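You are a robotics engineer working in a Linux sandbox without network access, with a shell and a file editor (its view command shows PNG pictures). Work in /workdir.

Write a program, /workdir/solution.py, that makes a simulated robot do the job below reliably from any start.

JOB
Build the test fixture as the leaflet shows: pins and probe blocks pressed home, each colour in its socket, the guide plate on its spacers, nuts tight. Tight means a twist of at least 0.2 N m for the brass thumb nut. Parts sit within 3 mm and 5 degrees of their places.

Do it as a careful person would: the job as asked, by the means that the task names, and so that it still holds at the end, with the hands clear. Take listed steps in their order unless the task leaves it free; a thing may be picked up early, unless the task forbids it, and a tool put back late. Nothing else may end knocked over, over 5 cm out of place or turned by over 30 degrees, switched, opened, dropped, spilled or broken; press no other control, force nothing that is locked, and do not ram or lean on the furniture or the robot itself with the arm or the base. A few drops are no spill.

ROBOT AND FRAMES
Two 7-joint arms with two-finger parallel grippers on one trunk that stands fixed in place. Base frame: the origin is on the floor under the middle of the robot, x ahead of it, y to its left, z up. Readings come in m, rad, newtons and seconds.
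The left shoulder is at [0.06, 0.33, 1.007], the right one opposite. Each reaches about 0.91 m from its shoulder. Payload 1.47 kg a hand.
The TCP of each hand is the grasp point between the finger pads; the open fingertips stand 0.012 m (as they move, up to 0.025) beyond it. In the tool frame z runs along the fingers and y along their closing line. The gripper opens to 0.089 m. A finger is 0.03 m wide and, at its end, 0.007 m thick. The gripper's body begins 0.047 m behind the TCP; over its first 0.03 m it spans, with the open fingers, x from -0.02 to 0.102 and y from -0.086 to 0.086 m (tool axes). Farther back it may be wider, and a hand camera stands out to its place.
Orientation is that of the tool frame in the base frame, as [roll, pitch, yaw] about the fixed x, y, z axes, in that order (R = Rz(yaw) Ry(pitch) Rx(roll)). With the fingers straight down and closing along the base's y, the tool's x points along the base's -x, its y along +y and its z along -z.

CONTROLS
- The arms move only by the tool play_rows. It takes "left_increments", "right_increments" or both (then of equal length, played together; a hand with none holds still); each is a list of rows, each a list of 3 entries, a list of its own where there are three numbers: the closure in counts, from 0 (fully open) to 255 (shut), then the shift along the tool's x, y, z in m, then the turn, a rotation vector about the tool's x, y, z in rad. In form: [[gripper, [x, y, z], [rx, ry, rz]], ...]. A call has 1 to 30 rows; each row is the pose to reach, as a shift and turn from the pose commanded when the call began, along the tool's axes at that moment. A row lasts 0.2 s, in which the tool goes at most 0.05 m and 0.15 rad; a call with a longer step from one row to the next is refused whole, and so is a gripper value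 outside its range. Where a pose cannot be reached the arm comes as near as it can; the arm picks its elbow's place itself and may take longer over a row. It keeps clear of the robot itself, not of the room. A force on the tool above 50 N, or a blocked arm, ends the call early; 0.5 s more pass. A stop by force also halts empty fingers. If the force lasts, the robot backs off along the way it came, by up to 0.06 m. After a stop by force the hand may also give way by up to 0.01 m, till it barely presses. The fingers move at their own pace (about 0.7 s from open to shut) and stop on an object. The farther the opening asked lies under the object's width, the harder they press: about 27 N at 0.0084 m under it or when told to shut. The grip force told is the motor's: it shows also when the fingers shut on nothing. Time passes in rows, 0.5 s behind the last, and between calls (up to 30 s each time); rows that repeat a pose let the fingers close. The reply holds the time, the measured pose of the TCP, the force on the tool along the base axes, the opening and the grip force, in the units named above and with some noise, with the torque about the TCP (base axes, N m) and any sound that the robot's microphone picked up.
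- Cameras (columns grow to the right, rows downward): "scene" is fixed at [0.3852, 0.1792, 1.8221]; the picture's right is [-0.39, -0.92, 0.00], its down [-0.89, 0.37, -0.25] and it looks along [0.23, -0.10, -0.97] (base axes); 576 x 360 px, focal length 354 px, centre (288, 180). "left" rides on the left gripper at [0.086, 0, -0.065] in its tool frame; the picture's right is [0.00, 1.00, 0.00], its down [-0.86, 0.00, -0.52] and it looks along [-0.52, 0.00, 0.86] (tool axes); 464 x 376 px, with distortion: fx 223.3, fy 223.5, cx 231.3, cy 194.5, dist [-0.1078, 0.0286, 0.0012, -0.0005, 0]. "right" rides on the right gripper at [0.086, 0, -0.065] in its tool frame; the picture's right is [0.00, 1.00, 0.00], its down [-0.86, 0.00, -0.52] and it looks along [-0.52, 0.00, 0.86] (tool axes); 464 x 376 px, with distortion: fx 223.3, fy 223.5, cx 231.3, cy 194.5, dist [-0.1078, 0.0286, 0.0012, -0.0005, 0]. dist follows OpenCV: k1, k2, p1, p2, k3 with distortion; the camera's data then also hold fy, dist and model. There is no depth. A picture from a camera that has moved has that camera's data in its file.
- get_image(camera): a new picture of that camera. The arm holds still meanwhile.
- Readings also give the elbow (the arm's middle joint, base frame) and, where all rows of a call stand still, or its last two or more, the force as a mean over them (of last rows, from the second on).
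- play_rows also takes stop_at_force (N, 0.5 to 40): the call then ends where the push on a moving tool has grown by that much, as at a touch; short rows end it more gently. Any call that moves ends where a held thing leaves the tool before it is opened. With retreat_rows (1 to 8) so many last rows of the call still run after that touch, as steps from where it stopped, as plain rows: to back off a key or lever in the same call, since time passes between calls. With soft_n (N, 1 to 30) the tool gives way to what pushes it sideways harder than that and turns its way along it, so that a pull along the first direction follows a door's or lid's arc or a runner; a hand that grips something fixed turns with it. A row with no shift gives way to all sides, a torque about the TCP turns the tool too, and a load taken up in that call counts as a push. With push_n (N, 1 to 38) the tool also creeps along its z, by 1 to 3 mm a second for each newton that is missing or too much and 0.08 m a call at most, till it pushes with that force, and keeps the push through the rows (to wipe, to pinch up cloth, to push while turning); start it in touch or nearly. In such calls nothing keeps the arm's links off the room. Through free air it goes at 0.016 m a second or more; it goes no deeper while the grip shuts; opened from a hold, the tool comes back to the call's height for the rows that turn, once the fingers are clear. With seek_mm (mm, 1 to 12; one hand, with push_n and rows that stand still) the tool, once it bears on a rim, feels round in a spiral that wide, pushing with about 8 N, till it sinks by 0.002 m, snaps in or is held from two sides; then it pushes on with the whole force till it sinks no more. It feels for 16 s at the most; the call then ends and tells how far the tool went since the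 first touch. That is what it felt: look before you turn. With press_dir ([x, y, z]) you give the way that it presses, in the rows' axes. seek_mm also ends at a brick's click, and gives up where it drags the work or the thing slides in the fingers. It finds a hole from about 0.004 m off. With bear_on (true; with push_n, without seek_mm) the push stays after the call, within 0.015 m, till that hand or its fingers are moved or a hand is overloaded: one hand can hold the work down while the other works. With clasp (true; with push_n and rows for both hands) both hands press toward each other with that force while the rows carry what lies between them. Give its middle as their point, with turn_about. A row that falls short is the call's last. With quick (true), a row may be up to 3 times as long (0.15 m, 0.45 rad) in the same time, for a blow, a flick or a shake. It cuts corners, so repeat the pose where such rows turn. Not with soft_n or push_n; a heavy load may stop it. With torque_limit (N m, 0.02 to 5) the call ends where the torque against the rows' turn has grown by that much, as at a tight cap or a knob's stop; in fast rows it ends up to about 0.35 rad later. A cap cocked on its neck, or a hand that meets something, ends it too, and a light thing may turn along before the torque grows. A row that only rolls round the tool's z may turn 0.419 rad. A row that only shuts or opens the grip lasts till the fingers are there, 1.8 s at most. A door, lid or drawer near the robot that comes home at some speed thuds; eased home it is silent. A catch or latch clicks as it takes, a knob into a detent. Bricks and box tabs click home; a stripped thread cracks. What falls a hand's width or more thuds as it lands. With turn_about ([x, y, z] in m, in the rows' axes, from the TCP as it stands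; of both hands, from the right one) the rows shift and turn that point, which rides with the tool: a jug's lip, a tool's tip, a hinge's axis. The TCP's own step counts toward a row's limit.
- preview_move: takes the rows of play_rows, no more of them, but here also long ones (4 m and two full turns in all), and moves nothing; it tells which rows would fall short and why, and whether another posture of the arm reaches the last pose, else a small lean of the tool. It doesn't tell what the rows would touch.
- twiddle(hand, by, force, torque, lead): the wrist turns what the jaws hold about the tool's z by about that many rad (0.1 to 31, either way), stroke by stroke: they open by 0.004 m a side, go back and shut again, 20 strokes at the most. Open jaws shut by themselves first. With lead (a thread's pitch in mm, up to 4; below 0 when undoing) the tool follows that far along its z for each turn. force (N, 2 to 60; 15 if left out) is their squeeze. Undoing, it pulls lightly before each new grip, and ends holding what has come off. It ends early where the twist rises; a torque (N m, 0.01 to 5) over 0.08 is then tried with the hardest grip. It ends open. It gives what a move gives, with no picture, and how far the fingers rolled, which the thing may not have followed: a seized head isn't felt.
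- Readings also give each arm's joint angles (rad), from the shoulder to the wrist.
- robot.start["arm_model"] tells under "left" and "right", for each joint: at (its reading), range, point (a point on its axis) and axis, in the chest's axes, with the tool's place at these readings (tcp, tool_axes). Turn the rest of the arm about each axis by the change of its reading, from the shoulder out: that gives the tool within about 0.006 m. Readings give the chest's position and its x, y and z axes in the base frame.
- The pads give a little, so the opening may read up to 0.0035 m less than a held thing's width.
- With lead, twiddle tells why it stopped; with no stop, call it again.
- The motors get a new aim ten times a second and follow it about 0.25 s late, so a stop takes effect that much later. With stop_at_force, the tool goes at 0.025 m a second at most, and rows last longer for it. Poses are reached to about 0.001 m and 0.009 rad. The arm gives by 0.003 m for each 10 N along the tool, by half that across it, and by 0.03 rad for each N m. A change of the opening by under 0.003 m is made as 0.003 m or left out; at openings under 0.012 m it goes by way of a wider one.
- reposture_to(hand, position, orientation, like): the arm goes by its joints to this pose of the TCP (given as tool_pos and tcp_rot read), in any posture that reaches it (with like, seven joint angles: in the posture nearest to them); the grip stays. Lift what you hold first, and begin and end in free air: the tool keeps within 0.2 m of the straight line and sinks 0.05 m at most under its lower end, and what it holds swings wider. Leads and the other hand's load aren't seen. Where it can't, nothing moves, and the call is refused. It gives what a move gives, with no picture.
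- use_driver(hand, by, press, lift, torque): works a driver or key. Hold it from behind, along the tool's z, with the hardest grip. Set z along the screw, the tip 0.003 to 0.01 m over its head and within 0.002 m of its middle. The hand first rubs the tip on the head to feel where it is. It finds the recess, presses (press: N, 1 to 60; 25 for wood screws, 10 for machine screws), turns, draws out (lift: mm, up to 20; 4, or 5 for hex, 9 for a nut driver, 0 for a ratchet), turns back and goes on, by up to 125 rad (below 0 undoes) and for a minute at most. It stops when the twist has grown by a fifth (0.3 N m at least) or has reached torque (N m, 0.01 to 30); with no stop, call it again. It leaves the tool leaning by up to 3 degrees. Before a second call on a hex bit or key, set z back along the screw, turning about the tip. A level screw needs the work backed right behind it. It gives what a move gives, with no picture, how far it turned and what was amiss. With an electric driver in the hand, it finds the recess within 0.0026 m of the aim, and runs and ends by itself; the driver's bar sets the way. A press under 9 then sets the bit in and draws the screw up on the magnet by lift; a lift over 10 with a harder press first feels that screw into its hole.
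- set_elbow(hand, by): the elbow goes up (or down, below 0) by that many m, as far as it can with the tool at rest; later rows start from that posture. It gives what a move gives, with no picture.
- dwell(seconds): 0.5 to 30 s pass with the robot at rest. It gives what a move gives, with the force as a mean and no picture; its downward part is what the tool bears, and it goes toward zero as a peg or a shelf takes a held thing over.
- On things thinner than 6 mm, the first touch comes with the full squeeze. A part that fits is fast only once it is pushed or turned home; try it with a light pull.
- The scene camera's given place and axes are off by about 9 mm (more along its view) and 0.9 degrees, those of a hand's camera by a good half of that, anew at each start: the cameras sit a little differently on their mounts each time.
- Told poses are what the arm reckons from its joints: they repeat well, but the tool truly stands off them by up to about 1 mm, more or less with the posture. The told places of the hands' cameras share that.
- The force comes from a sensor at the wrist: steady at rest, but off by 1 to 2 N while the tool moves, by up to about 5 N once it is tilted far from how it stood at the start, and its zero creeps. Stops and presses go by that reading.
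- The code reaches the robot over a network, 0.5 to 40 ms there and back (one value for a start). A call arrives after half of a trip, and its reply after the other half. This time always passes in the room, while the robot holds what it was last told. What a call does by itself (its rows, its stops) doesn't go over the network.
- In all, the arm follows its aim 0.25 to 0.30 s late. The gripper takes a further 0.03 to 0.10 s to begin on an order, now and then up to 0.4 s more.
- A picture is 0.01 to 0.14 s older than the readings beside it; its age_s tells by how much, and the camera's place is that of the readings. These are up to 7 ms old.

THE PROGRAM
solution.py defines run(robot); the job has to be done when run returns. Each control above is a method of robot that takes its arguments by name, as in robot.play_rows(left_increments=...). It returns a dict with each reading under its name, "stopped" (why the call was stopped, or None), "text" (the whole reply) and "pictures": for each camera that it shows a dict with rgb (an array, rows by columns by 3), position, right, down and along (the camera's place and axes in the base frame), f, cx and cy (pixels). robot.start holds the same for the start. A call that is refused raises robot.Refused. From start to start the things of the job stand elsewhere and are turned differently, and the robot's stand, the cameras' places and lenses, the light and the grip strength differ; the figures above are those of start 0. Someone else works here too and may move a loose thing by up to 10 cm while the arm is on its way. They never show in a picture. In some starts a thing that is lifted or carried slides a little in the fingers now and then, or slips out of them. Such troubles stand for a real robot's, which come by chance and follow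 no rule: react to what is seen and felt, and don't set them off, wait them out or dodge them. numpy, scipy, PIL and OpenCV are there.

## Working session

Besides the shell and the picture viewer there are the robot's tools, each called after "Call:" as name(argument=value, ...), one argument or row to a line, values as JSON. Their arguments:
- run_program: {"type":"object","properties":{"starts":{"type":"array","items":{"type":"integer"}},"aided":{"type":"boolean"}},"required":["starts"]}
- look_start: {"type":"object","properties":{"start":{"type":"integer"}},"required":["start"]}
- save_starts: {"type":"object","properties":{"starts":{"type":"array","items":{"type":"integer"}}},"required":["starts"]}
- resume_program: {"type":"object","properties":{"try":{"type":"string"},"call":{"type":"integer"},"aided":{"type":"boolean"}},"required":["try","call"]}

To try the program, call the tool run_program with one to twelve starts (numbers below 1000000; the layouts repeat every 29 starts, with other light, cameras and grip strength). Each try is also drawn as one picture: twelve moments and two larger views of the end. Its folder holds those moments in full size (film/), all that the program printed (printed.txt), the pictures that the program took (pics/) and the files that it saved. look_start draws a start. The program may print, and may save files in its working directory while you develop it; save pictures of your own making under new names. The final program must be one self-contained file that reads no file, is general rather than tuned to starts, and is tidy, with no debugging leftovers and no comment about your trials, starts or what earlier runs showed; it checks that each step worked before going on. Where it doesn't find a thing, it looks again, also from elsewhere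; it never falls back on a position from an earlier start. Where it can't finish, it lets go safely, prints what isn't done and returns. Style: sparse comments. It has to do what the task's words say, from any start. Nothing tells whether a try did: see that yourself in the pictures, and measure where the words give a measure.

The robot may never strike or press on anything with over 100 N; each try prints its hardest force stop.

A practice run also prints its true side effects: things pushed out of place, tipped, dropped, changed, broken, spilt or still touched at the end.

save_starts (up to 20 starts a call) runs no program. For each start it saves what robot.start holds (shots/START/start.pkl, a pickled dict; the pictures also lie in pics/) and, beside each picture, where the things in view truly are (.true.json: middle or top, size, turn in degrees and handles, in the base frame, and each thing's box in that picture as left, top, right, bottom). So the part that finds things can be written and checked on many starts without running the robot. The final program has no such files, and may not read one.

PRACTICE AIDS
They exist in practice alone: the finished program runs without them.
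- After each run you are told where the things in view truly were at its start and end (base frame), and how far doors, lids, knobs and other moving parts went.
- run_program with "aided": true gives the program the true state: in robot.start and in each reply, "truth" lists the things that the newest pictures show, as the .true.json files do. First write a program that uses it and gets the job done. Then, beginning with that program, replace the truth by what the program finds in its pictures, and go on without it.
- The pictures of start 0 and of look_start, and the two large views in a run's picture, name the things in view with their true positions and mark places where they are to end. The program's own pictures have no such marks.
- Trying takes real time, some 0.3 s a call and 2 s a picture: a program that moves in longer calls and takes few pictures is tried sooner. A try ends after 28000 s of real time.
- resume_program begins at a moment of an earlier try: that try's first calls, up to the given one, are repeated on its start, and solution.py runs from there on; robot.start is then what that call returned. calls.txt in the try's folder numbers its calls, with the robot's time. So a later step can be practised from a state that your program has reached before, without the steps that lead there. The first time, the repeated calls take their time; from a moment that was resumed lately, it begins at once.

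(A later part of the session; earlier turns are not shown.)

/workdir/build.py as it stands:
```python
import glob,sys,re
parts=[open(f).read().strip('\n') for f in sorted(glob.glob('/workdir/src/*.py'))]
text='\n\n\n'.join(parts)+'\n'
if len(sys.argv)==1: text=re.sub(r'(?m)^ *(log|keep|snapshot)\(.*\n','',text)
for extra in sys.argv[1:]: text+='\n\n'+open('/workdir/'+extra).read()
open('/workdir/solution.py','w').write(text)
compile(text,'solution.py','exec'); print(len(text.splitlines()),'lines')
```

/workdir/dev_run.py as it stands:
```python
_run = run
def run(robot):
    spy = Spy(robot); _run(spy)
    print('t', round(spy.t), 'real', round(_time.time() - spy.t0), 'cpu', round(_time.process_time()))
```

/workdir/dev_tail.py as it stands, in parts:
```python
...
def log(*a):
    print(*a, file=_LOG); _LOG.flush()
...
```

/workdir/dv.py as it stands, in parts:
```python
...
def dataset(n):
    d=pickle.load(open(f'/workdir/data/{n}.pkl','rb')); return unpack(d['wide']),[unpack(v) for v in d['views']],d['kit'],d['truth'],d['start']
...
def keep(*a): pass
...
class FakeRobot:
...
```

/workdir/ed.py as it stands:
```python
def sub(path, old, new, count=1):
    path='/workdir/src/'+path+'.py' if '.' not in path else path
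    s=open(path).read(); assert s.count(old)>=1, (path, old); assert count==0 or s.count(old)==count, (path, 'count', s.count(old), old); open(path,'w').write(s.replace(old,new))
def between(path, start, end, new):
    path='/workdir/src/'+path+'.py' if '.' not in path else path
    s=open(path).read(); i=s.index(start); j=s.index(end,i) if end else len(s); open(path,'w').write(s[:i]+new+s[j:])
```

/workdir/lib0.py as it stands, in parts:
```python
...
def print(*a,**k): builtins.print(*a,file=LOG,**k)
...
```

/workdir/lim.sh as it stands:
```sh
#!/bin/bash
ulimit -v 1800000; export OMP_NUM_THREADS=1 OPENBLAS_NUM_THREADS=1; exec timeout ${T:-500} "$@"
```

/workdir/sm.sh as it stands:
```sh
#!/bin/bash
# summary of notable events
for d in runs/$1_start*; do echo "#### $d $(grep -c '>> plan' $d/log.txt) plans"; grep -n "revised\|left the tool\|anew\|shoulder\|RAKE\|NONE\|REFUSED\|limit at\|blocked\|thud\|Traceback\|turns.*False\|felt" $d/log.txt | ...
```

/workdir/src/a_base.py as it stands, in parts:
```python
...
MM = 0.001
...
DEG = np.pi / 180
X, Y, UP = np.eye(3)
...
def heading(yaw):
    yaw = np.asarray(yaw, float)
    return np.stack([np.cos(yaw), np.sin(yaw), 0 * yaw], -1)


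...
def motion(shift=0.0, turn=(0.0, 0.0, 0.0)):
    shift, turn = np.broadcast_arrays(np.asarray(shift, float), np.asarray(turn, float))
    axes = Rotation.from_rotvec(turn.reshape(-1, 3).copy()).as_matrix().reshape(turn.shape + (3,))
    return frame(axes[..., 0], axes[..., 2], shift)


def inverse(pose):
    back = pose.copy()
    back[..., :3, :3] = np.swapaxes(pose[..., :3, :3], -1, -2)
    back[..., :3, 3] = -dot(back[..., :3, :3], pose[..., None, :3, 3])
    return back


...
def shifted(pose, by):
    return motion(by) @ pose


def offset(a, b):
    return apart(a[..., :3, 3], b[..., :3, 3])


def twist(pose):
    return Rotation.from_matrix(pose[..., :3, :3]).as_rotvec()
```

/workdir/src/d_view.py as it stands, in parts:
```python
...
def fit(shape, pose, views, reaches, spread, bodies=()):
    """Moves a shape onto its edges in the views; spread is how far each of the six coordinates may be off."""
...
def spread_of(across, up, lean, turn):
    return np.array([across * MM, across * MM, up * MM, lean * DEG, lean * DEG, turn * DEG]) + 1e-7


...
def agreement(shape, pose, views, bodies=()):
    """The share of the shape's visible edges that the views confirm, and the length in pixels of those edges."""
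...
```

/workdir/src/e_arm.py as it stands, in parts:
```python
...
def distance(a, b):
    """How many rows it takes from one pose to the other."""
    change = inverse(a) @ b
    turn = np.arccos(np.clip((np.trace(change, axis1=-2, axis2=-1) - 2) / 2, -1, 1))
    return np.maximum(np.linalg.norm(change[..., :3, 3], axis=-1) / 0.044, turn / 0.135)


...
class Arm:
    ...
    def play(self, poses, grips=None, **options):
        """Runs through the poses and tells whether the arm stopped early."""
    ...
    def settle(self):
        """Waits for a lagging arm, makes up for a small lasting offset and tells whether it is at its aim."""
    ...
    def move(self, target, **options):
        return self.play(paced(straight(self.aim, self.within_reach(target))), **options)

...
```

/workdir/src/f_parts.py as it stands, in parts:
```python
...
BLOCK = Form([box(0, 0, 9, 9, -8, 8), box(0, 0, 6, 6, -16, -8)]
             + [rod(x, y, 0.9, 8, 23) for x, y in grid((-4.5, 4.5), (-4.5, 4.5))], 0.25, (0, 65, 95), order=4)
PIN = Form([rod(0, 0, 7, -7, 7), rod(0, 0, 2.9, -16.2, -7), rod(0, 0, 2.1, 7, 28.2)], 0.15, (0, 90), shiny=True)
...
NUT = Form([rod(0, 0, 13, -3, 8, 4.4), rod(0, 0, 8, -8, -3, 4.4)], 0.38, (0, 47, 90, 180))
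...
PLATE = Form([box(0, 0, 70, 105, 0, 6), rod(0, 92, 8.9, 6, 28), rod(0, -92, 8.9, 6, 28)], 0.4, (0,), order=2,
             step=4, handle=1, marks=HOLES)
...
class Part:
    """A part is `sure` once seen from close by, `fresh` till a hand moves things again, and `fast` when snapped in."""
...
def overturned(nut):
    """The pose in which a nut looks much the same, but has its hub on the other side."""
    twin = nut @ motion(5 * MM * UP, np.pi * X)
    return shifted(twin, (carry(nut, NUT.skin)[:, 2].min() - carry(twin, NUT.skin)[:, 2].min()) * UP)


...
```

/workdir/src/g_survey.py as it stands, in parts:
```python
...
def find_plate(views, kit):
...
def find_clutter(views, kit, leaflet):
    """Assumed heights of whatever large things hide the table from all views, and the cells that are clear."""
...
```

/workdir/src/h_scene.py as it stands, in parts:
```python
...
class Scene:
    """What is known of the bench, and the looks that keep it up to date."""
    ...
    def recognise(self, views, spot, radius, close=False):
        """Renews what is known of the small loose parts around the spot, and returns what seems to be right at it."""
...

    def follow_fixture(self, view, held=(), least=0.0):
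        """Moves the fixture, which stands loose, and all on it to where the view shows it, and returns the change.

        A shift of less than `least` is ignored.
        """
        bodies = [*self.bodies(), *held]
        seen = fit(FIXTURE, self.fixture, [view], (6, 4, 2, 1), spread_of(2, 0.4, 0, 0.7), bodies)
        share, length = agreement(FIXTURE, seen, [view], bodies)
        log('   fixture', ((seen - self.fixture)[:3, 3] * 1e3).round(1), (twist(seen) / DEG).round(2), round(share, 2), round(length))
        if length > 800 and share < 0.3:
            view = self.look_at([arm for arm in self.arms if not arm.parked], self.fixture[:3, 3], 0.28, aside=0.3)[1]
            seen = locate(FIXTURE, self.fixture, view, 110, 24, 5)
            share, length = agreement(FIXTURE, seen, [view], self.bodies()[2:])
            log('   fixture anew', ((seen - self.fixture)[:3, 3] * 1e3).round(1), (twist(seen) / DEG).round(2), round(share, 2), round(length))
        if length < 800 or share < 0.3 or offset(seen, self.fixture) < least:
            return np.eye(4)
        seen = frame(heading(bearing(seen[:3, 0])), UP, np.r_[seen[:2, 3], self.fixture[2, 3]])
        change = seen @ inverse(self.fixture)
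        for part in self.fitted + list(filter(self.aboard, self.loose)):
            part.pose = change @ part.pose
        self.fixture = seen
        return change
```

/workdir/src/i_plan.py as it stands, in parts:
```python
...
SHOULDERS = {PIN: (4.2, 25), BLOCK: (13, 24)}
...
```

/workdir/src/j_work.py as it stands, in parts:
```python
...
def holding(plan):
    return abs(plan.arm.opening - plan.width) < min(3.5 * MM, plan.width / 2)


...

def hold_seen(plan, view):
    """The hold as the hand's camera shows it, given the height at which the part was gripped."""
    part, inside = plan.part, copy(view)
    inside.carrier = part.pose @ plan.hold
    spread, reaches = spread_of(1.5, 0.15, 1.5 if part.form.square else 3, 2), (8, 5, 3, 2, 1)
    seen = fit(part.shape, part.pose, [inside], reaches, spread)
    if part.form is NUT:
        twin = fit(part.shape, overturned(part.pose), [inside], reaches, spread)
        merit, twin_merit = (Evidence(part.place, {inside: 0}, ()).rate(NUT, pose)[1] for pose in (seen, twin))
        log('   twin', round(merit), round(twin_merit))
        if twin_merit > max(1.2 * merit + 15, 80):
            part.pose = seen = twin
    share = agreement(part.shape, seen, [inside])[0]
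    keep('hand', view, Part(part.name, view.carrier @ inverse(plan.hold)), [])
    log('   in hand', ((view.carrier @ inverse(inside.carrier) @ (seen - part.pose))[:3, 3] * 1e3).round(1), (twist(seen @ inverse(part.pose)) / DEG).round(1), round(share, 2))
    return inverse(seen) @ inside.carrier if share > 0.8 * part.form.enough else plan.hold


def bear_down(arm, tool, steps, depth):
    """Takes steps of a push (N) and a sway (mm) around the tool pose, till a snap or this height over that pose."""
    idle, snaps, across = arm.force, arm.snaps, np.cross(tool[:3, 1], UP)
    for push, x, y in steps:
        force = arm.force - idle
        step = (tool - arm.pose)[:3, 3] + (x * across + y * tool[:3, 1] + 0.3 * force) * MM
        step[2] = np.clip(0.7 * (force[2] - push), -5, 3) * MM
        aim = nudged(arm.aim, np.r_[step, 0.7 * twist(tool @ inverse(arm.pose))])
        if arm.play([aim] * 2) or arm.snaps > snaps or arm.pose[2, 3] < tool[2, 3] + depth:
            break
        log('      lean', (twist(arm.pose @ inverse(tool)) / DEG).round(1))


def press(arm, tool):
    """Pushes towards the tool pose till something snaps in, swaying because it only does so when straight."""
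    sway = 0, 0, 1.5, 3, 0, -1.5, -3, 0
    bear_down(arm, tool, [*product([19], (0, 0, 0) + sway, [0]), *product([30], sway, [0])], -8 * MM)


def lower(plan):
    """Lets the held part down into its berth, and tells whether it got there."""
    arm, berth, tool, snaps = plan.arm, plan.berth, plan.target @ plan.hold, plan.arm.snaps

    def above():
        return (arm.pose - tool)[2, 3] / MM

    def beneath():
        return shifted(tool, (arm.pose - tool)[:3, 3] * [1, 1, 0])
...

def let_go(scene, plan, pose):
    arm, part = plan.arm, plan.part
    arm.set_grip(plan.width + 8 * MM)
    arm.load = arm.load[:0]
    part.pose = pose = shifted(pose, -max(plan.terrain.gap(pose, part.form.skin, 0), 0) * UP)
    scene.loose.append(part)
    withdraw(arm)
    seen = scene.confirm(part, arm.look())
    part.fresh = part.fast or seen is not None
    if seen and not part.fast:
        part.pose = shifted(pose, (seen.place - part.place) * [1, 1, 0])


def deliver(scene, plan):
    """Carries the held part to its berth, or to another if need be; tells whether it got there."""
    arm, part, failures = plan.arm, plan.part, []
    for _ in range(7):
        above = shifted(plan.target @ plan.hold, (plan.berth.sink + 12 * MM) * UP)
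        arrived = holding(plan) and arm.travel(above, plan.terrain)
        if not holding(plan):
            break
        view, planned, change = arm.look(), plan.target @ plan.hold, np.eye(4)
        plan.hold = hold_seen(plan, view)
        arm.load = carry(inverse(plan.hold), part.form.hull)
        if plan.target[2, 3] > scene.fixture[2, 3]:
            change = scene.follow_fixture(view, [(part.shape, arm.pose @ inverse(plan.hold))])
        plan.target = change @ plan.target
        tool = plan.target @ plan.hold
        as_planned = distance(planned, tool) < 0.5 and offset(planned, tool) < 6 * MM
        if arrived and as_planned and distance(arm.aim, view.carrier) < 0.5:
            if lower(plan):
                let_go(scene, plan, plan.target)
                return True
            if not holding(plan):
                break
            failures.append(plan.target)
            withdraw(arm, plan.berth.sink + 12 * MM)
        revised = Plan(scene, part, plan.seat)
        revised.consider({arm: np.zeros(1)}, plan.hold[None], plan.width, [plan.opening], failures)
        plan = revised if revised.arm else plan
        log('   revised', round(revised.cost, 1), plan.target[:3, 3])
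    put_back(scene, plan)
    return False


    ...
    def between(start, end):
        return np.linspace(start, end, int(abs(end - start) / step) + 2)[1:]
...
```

```bash
cd /workdir && python3 - <<'E'
from ed import *
between('j_work','def hold_seen','def bear_down','''def hold_seen(plan, view):
    """The hold as the hand's camera shows it, given the height at which the part was gripped."""
    part, inside = plan.part, copy(view)
    inside.carrier = part.pose @ plan.hold

    def matched(pose):
        spread = spread_of(1.5, 0.15, 1.5 if part.form.square else 3, 2)
        pose = fit(part.shape, pose, [inside], (8, 5, 3, 2, 1), spread)
        return pose, agreement(part.shape, pose, [inside])[0]
    seen, share = matched(part.pose)
    keep('hand', view, Part(part.name, view.carrier @ inverse(plan.hold)), [])
    log('   in hand', ((view.carrier @ inverse(inside.carrier) @ (seen - part.pose))[:3, 3] * 1e3).round(1), (twist(seen @ inverse(part.pose)) / DEG).round(1), round(share, 2))
    if part.form is NUT:
        twin, twin_share = matched(overturned(part.pose))
        if twin_share > max(share + 0.07, 0.42):
            log('   TWIN', round(twin_share, 2))
            part.pose, seen, share = twin, twin, twin_share
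    return inverse(seen) @ inside.carrier if share > 0.8 * part.form.enough else plan.hold


''')
between('j_work','def lower','def let_go','''def hemmed_in(arm):
    """Whether the held part meets something on both sides."""
    middle, forces = arm.aim, []
    for side in (-1, 1, 0):
        arm.play([middle @ motion(side * 2 * MM * Y)] * 2)
        forces.append(arm.force @ middle[:3, 1])
    log('   hemmed', np.round(forces, 1))
    return forces[0] - forces[1] > 3.5


def lower(plan):
    """Lets the held part down into its berth, and tells whether it got there."""
    arm, berth, tool, snaps = plan.arm, plan.berth, plan.target @ plan.hold, plan.arm.snaps

    def above():
        return (arm.pose - tool)[2, 3] / MM

    def beneath():
        return shifted(tool, (arm.pose - tool)[:3, 3] * [1, 1, 0])
    arm.move(shifted(tool, (berth.sink + 5 * MM) * UP))
    arm.settle()
    arm.move(shifted(tool, -6 * MM * UP), stop_at_force=4)
    log('   lowered', round(above(), 1), ((arm.pose - tool)[:2, 3] * 1e3).round(1))
    touch, enough = above(), 1.2 if plan.form in SHOULDERS else 3
    if not berth.home:
        return touch < 6 and holding(plan)
    caught = touch <= max(3, berth.sink / MM - 8) and plan.form is not BLOCK
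    if plan.form is NUT:  # its height in the hand is less certain than the way it has to sink
        caught = touch < 1.5 or touch < 7.5 and hemmed_in(arm)
        enough = 8 if caught else np.clip(touch - 4, 3, 8)
    if plan.form is PIN:
        if above() > 7:
            spiral = heading(np.arange(14) * 1.2) * np.linspace(0, 2.6, 14)[:, None]
            bear_down(arm, tool, [(berth.force, x, y) for x, y, _ in spiral], 6.3 * MM)
            log('   felt', round(above(), 1), ((arm.pose - tool)[:2, 3] * 1e3).round(1))
        if above() < 8.5 and holding(plan):
            press(arm, beneath())
        arm.play([shifted(arm.pose, MM * UP)] * 2)
    elif not caught and arm.snaps == snaps and holding(plan):
        arm.play([arm.aim] * 3, push_n=berth.force, press_dir=(-arm.pose[2, :3]).tolist(), seek_mm=3)
    for _ in range(4):
        if 3 < above() < berth.sink / MM - 9 and holding(plan):
            arm.move(shifted(beneath(), -4 * MM * UP), stop_at_force=6)
    log('   pressed', round(above(), 1), ((arm.pose - tool)[:2, 3] * 1e3).round(1), arm.snaps - snaps)
    plan.part.fast = arm.snaps > snaps
    return plan.part.fast or above() < enough and offset(arm.pose, tool) < 8 * MM and holding(plan)


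''')
sub('j_work','''    for _ in range(7):
        above = shifted''','''    for attempt in range(7):
        above = shifted''')
sub('j_work','''            change = scene.follow_fixture(view, [(part.shape, arm.pose @ inverse(plan.hold))])
''','''            held = [(part.shape, arm.pose @ inverse(plan.hold))]
            change = scene.follow_fixture(view, held, doubted=attempt == 3 and plan.form is not PLATE)
''')
sub('j_work','''        plan = revised if revised.arm else plan
''','''        if not revised.arm and distance(planned, tool) > 3:
            break
        plan = revised if revised.arm else plan
''')
sub('h_scene','''    def follow_fixture(self, view, held=(), least=0.0):
        """Moves the fixture, which stands loose, and all on it to where the view shows it, and returns the change.

        A shift of less than `least` is ignored.
        """''','''    def follow_fixture(self, view, held=(), least=0.0, doubted=False):
        """Moves the fixture, which stands loose, and all on it to where the view shows it, and returns the change.

        A shift of less than `least` is ignored. Where its place is in doubt, it is looked for from farther off.
        """''')
sub('h_scene','''        if length > 800 and share < 0.3:''','''        if doubted or length > 800 and share < 0.3:''')
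E
grep -n "def put_back" -A16 src/j_work.py | head -5; grep -h "plan block\|plan red\|plan blue" runs/041_start99/log.txt | head -3; grep -n "NUT.half\|NUT_OPENING" src/*.py
```

```text
197:def put_back(scene, plan):
198-    """Returns the held part to where it lay, or looks for it where it has fallen."""
199-    arm = plan.arm
200-    plan.berth, plan.target = Berth(plan.part.pose[None]), plan.part.pose
201-    above = shifted(plan.target @ plan.hold, 20 * MM * UP)
>> plan red block [134. -92. -37.] rR7.5skew15[a100 x-0 d4]
>> plan blue block [  23. -154.  -37.] rR10.5[a100 x0 d1t]
>> plan blue block [-121.  186.  -37.] rS4.3[a80 x-4 d4]
src/j_work.py:5:NUT_OPENING, NUT_HOME = 34 * MM, 46
src/j_work.py:243:    turns, terrain, width, options = np.arange(0, 720, 5), scene.terrain([nut]), 2 * NUT.half[1], []
src/j_work.py:247:        free = np.tile(crowding(terrain, tools[:72], NUT_OPENING) < HOPELESS, 2)
src/j_work.py:273:    arm.travel(shifted(tool(first), HOVER * UP), scene.terrain(), NUT_OPENING)
src/j_work.py:282:            arm.play(rows, [NUT_OPENING] * (len(rows) - 1) + [0])
src/j_work.py:283:            if abs(arm.opening - 2 * NUT.half[1]) > 4 * MM:
src/j_work.py:293:        arm.set_grip(NUT_OPENING)
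```

```bash
cd /workdir
sed -i 's/revised\\|/revised\\|TWIN\\|hemmed\\|/' sm.sh
cat > n7.py <<'E'
from dv import *
import sys
for n in sys.argv[1:]:
    wide,views,kit,truth,start=dataset(n)
    sc=Scene(FakeRobot()); sc.fixture=sc.tray=kit if np.ndim(kit)==2 else kit[0]
    sc.clutter,sc.clear=find_clutter([wide]+views,sc.tray,None)
    sc.loose=list(filter(None,[find_plate([wide]+views[4:10],sc.tray)]))
    t=time.time(); sc.recognise(views,sc.tray[:3,3],0.6)
    from collections import Counter
    print(n,round(time.time()-t),dict(Counter(p.name for p in sc.loose)),[(round(p.share,2),round(np.degrees(np.arccos(p.pose[2,2].clip(-1,1))))) for p in sc.loose if p.name=='nut'])
E
ls data | head -40 | tr '\n' ' '; T=280 ./lim.sh python3 n7.py 1 3 8; T=280 ./lim.sh python3 q1.py 17 20 | cut -c1-400
```

```text
0.pkl 1.pkl 10.pkl 11.pkl 12.pkl 13.pkl 14.pkl 15.pkl 16.pkl 19.pkl 2.pkl 20.pkl 25.pkl 3.pkl 4.pkl 5.pkl 6.pkl 7.pkl 8.pkl 9.pkl log12.txt log13.txt log14.txt log15.txt log16.txt log19.txt log20.txt log25.txt log3.txt log9.txt nuts.pkl p12.pkl p13.pkl p14.pkl p15.pkl p16.pkl p19.pkl p20.pkl p25.pkl p3.pkl 1 77 {'plate': 1, 'nut': 4, 'unknown': 11, 'spacer': 4, 'yellow block': 4, 'red block': 3, 'blue block': 2, 'pin': 7} [(np.float64(0.45), 90), (np.float64(0.74), 0), (np.float64(0.65), 0), (np.float64(0.45), 169)]
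3 74 {'plate': 1, 'nut': 5, 'red block': 3, 'unknown': 9, 'blue block': 3, 'yellow block': 4, 'spacer': 4, 'pin': 4} [(np.float64(0.73), 0), (np.float64(0.54), 159), (np.float64(0.55), 45), (np.float64(0.59), 44), (np.float64(0.63), 0)]
8 69 {'plate': 1, 'nut': 4, 'spacer': 4, 'yellow block': 5, 'unknown': 9, 'blue block': 3, 'red block': 3, 'pin': 3} [(np.float64(0.43), 167), (np.float64(0.71), 0), (np.float64(0.45), 23), (np.float64(0.66), 0)]
17 [0.54 0.03] moves 32 cpu 54 mem 194
20 [ 0.69 -0.02] moves 30 cpu 49 mem 215
   aside blue block [131.  -4.] rR4.7
```

```bash
cd /workdir && SRC=src_bak_041 T=400 ./lim.sh python3 n7.py 1 3 8 | sed 's/np.float64//g'; python3 build.py dev_tail.py dev_run.py; python3 -c "import solution"; rm -f log.txt kept.pkl
```

```text
1 76 {'plate': 1, 'nut': 4, 'unknown': 11, 'spacer': 4, 'yellow block': 4, 'red block': 3, 'blue block': 2, 'pin': 7} [((0.45), 90), ((0.74), 0), ((0.65), 0), ((0.45), 169)]
3 72 {'plate': 1, 'nut': 5, 'red block': 3, 'unknown': 9, 'blue block': 3, 'yellow block': 4, 'spacer': 4, 'pin': 4} [((0.73), 0), ((0.54), 159), ((0.55), 45), ((0.59), 44), ((0.63), 0)]
8 67 {'plate': 1, 'nut': 4, 'spacer': 4, 'yellow block': 5, 'unknown': 9, 'blue block': 3, 'red block': 3, 'pin': 3} [((0.43), 167), ((0.71), 0), ((0.45), 23), ((0.66), 0)]
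2079 lines
```

Call:
run_program(
  starts=[133,136,120,121,122,125],
)

```text
start 133: the program ran to its end; ended at 1785 s after 1057 calls; force stops 0; side effects: none; picture: runs/042_start133/film.png
truly, at the start (base frame, m): green guide plate middle [0.6, 0.286, 0.784], turned -90.0 degrees; white spacer middle [0.369, 0.312, 0.774], turned -41.0 degrees; white spacer middle [0.433, 0.048, 0.774], turned -102.0 degrees; white spacer middle [0.544, 0.416, 0.766], turned -42.0 degrees; white spacer middle [0.345, 0.365, 0.759], turned -124.0 degrees; blue probe block middle [0.657, -0.073, 0.767], turned -57.0 degrees; red probe block middle [0.647, 0.123, 0.767], turned 37.0 degrees; blue probe block middle [0.616, -0.237, 0.767], turned 105.0 degrees; yellow probe block middle [0.548, -0.156, 0.767], turned -129.0 degrees; blue probe block middle [0.373, -0.069, 0.767], turned 44.0 degrees; red probe block middle [0.433, -0.141, 0.767], turned 102.0 degrees; red probe block middle [0.561, -0.319, 0.767], turned 149.0 degrees; yellow probe block middle [0.424, -0.273, 0.767], turned 2.0 degrees; yellow probe block middle [0.474, -0.323, 0.767], turned 62.0 degrees; tooling pin middle [0.348, -0.01, 0.758], turned 169.0 degrees; tooling pin middle [0.699, -0.251, 0.76], turned 3.0 degrees
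truly, at the end (base frame, m): green guide plate middle [0.545, 0.03, 0.85], turned -90.0 degrees; white spacer middle [0.488, 0.122, 0.82], turned -40.0 degrees; white spacer middle [0.603, 0.122, 0.82], turned 89.0 degrees; blue probe block middle [0.585, 0.072, 0.824], turned -89.0 degrees; red probe block middle [0.585, 0.03, 0.824], turned -89.0 degrees; blue probe block middle [0.545, 0.03, 0.824], turned -90.0 degrees; yellow probe block middle [0.545, 0.072, 0.824], turned -90.0 degrees; blue probe block middle [0.585, -0.012, 0.824], turned -91.0 degrees; red probe block middle [0.545, -0.012, 0.824], turned -90.0 degrees; red probe block middle [0.505, 0.072, 0.824], turned -1.0 degrees; yellow probe block middle [0.505, 0.03, 0.824], turned 90.0 degrees; yellow probe block middle [0.505, -0.012, 0.825], turned -1.0 degrees; tooling pin middle [0.565, 0.1, 0.828], turned 78.0 degrees; tooling pin middle [0.525, -0.04, 0.828], turned -83.0 degrees; brass thumb nut middle [0.488, 0.122, 0.85], turned -76.0 degrees; brass thumb nut middle [0.488, -0.062, 0.85], turned -130.0 degrees
The fixture is built.
t 1785 real 2698 cpu 299

start 136: the program ran to its end; ended at 1967 s after 1082 calls; force stops 0; side effects: none; picture: runs/042_start136/film.png
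truly, at the start (base frame, m): green guide plate middle [0.75, 0.236, 0.784], turned -90.0 degrees; white spacer middle [0.607, 0.311, 0.774], turned 11.0 degrees; white spacer middle [0.533, 0.175, 0.774], turned -91.0 degrees; white spacer middle [0.507, 0.366, 0.766], turned 146.0 degrees; white spacer middle [0.804, -0.062, 0.774], turned -177.0 degrees; blue probe block middle [0.83, -0.025, 0.767], turned 171.0 degrees; red probe block middle [0.749, -0.176, 0.767], turned 34.0 degrees; blue probe block middle [0.718, -0.237, 0.767], turned -40.0 degrees; yellow probe block middle [0.56, -0.007, 0.767], turned -144.0 degrees; blue probe block middle [0.588, -0.185, 0.767], turned -95.0 degrees; red probe block middle [0.562, -0.128, 0.767], turned -53.0 degrees; red probe block middle [0.563, -0.41, 0.759], turned -111.0 degrees; yellow probe block middle [0.498, 0.017, 0.762], turned -135.0 degrees; yellow probe block middle [0.523, -0.303, 0.767], turned 168.0 degrees; tooling pin middle [0.838, -0.267, 0.765], turned -142.0 degrees; tooling pin middle [0.69, -0.311, 0.765], turned 74.0 degrees
truly, at the end (base frame, m): green guide plate middle [0.695, -0.019, 0.85], turned -90.0 degrees; blue probe block middle [0.735, 0.022, 0.824], turned 91.0 degrees; blue probe block middle [0.694, -0.02, 0.825], turned -89.0 degrees; yellow probe block middle [0.694, 0.022, 0.824], turned 91.0 degrees; red probe block middle [0.655, 0.022, 0.824], turned 0.0 degrees; yellow probe block middle [0.654, -0.02, 0.825], turned 90.0 degrees; yellow probe block middle [0.654, -0.062, 0.824], turned -90.0 degrees; tooling pin middle [0.715, 0.05, 0.828], turned 95.0 degrees; brass thumb nut middle [0.752, -0.112, 0.85], turned 144.0 degrees; brass thumb nut middle [0.638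, -0.112, 0.85], turned -12.0 degrees; brass thumb nut middle [0.638, 0.072, 0.85], turned 32.0 degrees; brass thumb nut middle [0.752, 0.072, 0.85], turned 124.0 degrees
The fixture is built.
t 1967 real 3051 cpu 255

start 120: the program ran to its end; ended at 1804 s after 1037 calls; force stops 0; side effects: none; picture: runs/042_start120/film.png
truly, at the start (base frame, m): green guide plate middle [0.6, 0.186, 0.784], turned -90.0 degrees; white spacer middle [0.43, 0.186, 0.774], turned -78.0 degrees; white spacer middle [0.46, 0.321, 0.766], turned -111.0 degrees; white spacer middle [0.657, -0.027, 0.774], turned -34.0 degrees; white spacer middle [0.423, 0.271, 0.774], turned -126.0 degrees; blue probe block middle [0.373, -0.138, 0.767], turned 133.0 degrees; red probe block middle [0.631, -0.422, 0.767], turned 142.0 degrees; blue probe block middle [0.549, -0.433, 0.767], turned -140.0 degrees; yellow probe block middle [0.671, -0.236, 0.767], turned -36.0 degrees; blue probe block middle [0.589, -0.423, 0.767], turned 37.0 degrees; red probe block middle [0.422, -0.272, 0.767], turned 60.0 degrees; red probe block middle [0.61, -0.265, 0.767], turned 95.0 degrees; yellow probe block middle [0.401, -0.212, 0.767], turned -135.0 degrees; yellow probe block middle [0.667, -0.277, 0.767], turned 60.0 degrees; tooling pin middle [0.486, -0.304, 0.765], turned 159.0 degrees; tooling pin middle [0.552, -0.226, 0.765], turned 66.0 degrees
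truly, at the end (base frame, m): green guide plate middle [0.545, -0.069, 0.85], turned -90.0 degrees; white spacer middle [0.601, -0.162, 0.82], turned -64.0 degrees; white spacer middle [0.488, -0.161, 0.82], turned 33.0 degrees; blue probe block middle [0.545, -0.07, 0.825], turned 90.0 degrees; red probe block middle [0.585, -0.07, 0.824], turned 89.0 degrees; blue probe block middle [0.585, -0.112, 0.824], turned 180.0 degrees; red probe block middle [0.505, -0.028, 0.824], turned -179.0 degrees; red probe block middle [0.545, -0.112, 0.824], turned -90.0 degrees; yellow probe block middle [0.545, -0.028, 0.825], turned -89.0 degrees; tooling pin middle [0.565, 0.0, 0.828], turned -168.0 degrees; brass thumb nut middle [0.488, 0.022, 0.85], turned 111.0 degrees; brass thumb nut middle [0.602, 0.022, 0.85], turned 11.0 degrees; brass thumb nut middle [0.488, -0.162, 0.85], turned 15.0 degrees; brass thumb nut middle [0.602, -0.162, 0.85], turned -92.0 degrees
The fixture is built.
t 1804 real 2744 cpu 306

start 121: the program ran to its end; ended at 1701 s after 975 calls; force stops 0; side effects: none; picture: runs/042_start121/film.png
truly, at the start (base frame, m): green guide plate middle [0.6, 0.086, 0.784], turned -90.0 degrees; white spacer middle [0.459, 0.211, 0.766], turned 150.0 degrees; white spacer middle [0.461, 0.064, 0.774], turned 178.0 degrees; white spacer middle [0.374, 0.079, 0.774], turned -61.0 degrees; white spacer middle [0.353, 0.212, 0.766], turned 145.0 degrees; blue probe block middle [0.689, -0.381, 0.767], turned 0.0 degrees; red probe block middle [0.426, -0.211, 0.767], turned 122.0 degrees; blue probe block middle [0.585, -0.455, 0.767], turned -4.0 degrees; yellow probe block middle [0.659, -0.117, 0.767], turned 122.0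 degrees; blue probe block middle [0.405, -0.357, 0.767], turned -1.0 degrees; red probe block middle [0.524, -0.528, 0.767], turned -152.0 degrees; red probe block middle [0.664, -0.333, 0.767], turned 105.0 degrees; yellow probe block middle [0.651, -0.223, 0.767], turned -28.0 degrees; yellow probe block middle [0.404, -0.462, 0.767], turned 103.0 degrees; tooling pin middle [0.447, -0.306, 0.765], turned 134.0 degrees; tooling pin middle [0.486, -0.351, 0.765], turned 119.0 degrees
truly, at the end (base frame, m): green guide plate middle [0.546, -0.171, 0.85], turned -90.0 degrees; white spacer middle [0.488, -0.263, 0.82], turned 150.0 degrees; blue probe block middle [0.545, -0.17, 0.824], turned -89.0 degrees; red probe block middle [0.584, -0.17, 0.825], turned -90.0 degrees; blue probe block middle [0.585, -0.212, 0.825], turned -1.0 degrees; red probe block middle [0.545, -0.212, 0.824], turned -90.0 degrees; brass thumb nut middle [0.602, -0.262, 0.85], turned 127.0 degrees; brass thumb nut middle [0.488, -0.262, 0.85], turned -26.0 degrees; brass thumb nut middle [0.488, -0.078, 0.85], turned -157.0 degrees; brass thumb nut middle [0.602, -0.078, 0.85], turned -129.0 degrees
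The fixture is built.
t 1701 real 2673 cpu 280

start 122: the program ran to its end; ended at 1858 s after 1066 calls; force stops 0; side effects: none; picture: runs/042_start122/film.png
truly, at the start (base frame, m): green guide plate middle [0.7, 0.186, 0.784], turned -90.0 degrees; white spacer middle [0.499, -0.055, 0.774], turned 48.0 degrees; white spacer middle [0.537, 0.187, 0.774], turned 94.0 degrees; white spacer middle [0.444, 0.031, 0.766], turned 139.0 degrees; white spacer middle [0.549, -0.209, 0.774], turned -109.0 degrees; blue probe block middle [0.765, -0.163, 0.767], turned -49.0 degrees; red probe block middle [0.48, -0.103, 0.767], turned -114.0 degrees; blue probe block middle [0.64, -0.463, 0.759], turned -104.0 degrees; yellow probe block middle [0.697, -0.41, 0.767], turned -46.0 degrees; blue probe block middle [0.577, -0.34, 0.767], turned -77.0 degrees; red probe block middle [0.773, -0.429, 0.767], turned -89.0 degrees; red probe block middle [0.45, -0.376, 0.762], turned 149.0 degrees; yellow probe block middle [0.801, -0.093, 0.759], turned 5.0 degrees; yellow probe block middle [0.713, -0.369, 0.767], turned -111.0 degrees; tooling pin middle [0.638, -0.315, 0.765], turned -180.0 degrees; tooling pin middle [0.748, -0.068, 0.765], turned 107.0 degrees
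truly, at the end (base frame, m): green guide plate middle [0.645, -0.07, 0.85], turned -90.0 degrees; white spacer middle [0.702, -0.162, 0.82], turned 49.0 degrees; white spacer middle [0.702, 0.022, 0.82], turned 93.0 degrees; white spacer middle [0.588, 0.023, 0.82], turned 139.0 degrees; blue probe block middle [0.685, -0.027, 0.824], turned 0.0 degrees; blue probe block middle [0.645, -0.069, 0.824], turned 2.0 degrees; yellow probe block middle [0.605, -0.112, 0.824], turned 1.0 degrees; red probe block middle [0.645, -0.112, 0.824], turned -88.0 degrees; yellow probe block middle [0.645, -0.028, 0.825], turned 1.0 degrees; yellow probe block middle [0.605, -0.07, 0.825], turned -91.0 degrees; tooling pin middle [0.625, -0.14, 0.828], turned -85.0 degrees; tooling pin middle [0.665, 0.0, 0.828], turned 79.0 degrees; brass thumb nut middle [0.702, 0.023, 0.85], turned 56.0 degrees; brass thumb nut middle [0.702, -0.161, 0.85], turned -154.0 degrees; brass thumb nut middle [0.588, -0.162, 0.85], turned 174.0 degrees; brass thumb nut middle [0.588, 0.022, 0.85], turned -101.0 degrees
The fixture is built.
t 1858 real 2854 cpu 297

start 125: the program ran to its end; ended at 1663 s after 959 calls; force stops 0; side effects: none; picture: runs/042_start125/film.png
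truly, at the start (base frame, m): green guide plate middle [0.65, 0.236, 0.784], turned -90.0 degrees; white spacer middle [0.543, 0.243, 0.774], turned 37.0 degrees; white spacer middle [0.463, 0.244, 0.774], turned 4.0 degrees; white spacer middle [0.437, 0.277, 0.774], turned 2.0 degrees; white spacer middle [0.396, 0.108, 0.766], turned -110.0 degrees; blue probe block middle [0.728, -0.178, 0.767], turned 7.0 degrees; red probe block middle [0.522, -0.278, 0.767], turned -53.0 degrees; blue probe block middle [0.414, -0.25, 0.767], turned 158.0 degrees; yellow probe block middle [0.441, -0.196, 0.767], turned -132.0 degrees; blue probe block middle [0.397, -0.314, 0.759], turned 180.0 degrees; red probe block middle [0.602, -0.17, 0.767], turned 158.0 degrees; red probe block middle [0.568, -0.369, 0.767], turned 29.0 degrees; yellow probe block middle [0.404, 0.022, 0.759], turned 105.0 degrees; yellow probe block middle [0.65, -0.172, 0.767], turned -173.0 degrees; tooling pin middle [0.613, -0.402, 0.76], turned -95.0 degrees; tooling pin middle [0.671, -0.33, 0.769], turned 179.0 degrees
truly, at the end (base frame, m): green guide plate middle [0.595, -0.019, 0.85], turned -90.0 degrees; white spacer middle [0.539, 0.072, 0.82], turned 36.0 degrees; white spacer middle [0.538, -0.112, 0.82], turned 4.0 degrees; white spacer middle [0.653, 0.072, 0.82], turned 2.0 degrees; blue probe block middle [0.635, 0.022, 0.825], turned 0.0 degrees; red probe block middle [0.555, 0.022, 0.825], turned -91.0 degrees; blue probe block middle [0.635, -0.062, 0.825], turned -90.0 degrees; yellow probe block middle [0.555, -0.02, 0.825], turned -91.0 degrees; blue probe block middle [0.594, -0.02, 0.825], turned -1.0 degrees; red probe block middle [0.595, -0.062, 0.824],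 turned -90.0 degrees; red probe block middle [0.635, -0.02, 0.824], turned -91.0 degrees; yellow probe block middle [0.555, -0.062, 0.824], turned -1.0 degrees; yellow probe block middle [0.595, 0.022, 0.825], turned -90.0 degrees; tooling pin middle [0.575, -0.09, 0.828], turned 135.0 degrees; tooling pin middle [0.615, 0.05, 0.828], turned 83.0 degrees; brass thumb nut middle [0.538, 0.072, 0.85], turned -33.0 degrees
The fixture is built.
t 1663 real 2555 cpu 268
```

```bash
cd /workdir; ./sm.sh 042 | cut -c1-150
```

```text
#### runs/042_start120 34 plans
191:   felt 6.8 [ 0.1 -0.6]
266:   felt 6.6 [0.4 0.2]
289:   fixture anew [ 0.3 -0.1  0.2] [0.16 0.17 0.12] 0.71 2481
1319:   revised 0.0 [ 0.488  -0.1621  0.8567]
1331:   hemmed [ 0.5 -0.8  0.7]
6.08 6.15 6.11 6.05 0.08 0.16 0.08 0.24 
#### runs/042_start121 32 plans
395:   revised 2.2 [ 0.5856 -0.2117  0.8199]
684:   revised 2.3 [ 0.5058 -0.1275  0.8199]
6.08 6.05 6.08 6.08 0.08 0.08 0.08 0.08 
#### runs/042_start122 35 plans
252:   felt 7.3 [0.  0.6]
1414:   hemmed [ 6.  -5.4  3.1]
6.05 6.08 6.13 6.22 0.08 0.08 0.08 0.08 
#### runs/042_start125 33 plans
172:   felt 6.1 [-0.1 -0.4]
272:   felt 7.3 [ 0.3 -0. ]
6.04 6.04 6.13 6.06 0.08 0.08 0.08 0.08 
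#### runs/042_start133 35 plans
203:   felt 5.9 [ 0.5 -1.6]
298:   felt 6.2 [-0.1 -0.6]
1115:   revised 3.6 [0.5275 0.1205 0.8197]
1296:   hemmed [-0.   0.1  0. ]
1359:   revised 0.0 [ 0.4895 -0.062   0.8567]
1373:   hemmed [-0.3 -0.4 -0.3]
6.06 6.12 6.1 6.08 0.08 0.08 0.08 0.08 
#### runs/042_start136 35 plans
250:  #175 t=272 l play 2  op=0.0 F=[2.8, -2.0, -0.6] stopped in row 2 (left hand): the held thing left the tool; the commanded pose is now the measur
271:>> plan pin [ -20. -274.  -39.] rRAKE17.0[a-90 x25 d-5t]
361:   felt 6.9 [0.4 0.3]
1084:   fixture anew [-0.  -0.   0.1] [ 0.05 -0.13  0.21] 0.59 1944
6.09 6.1 6.07 5.86 0.08 0.08 0.08 0.08 
```

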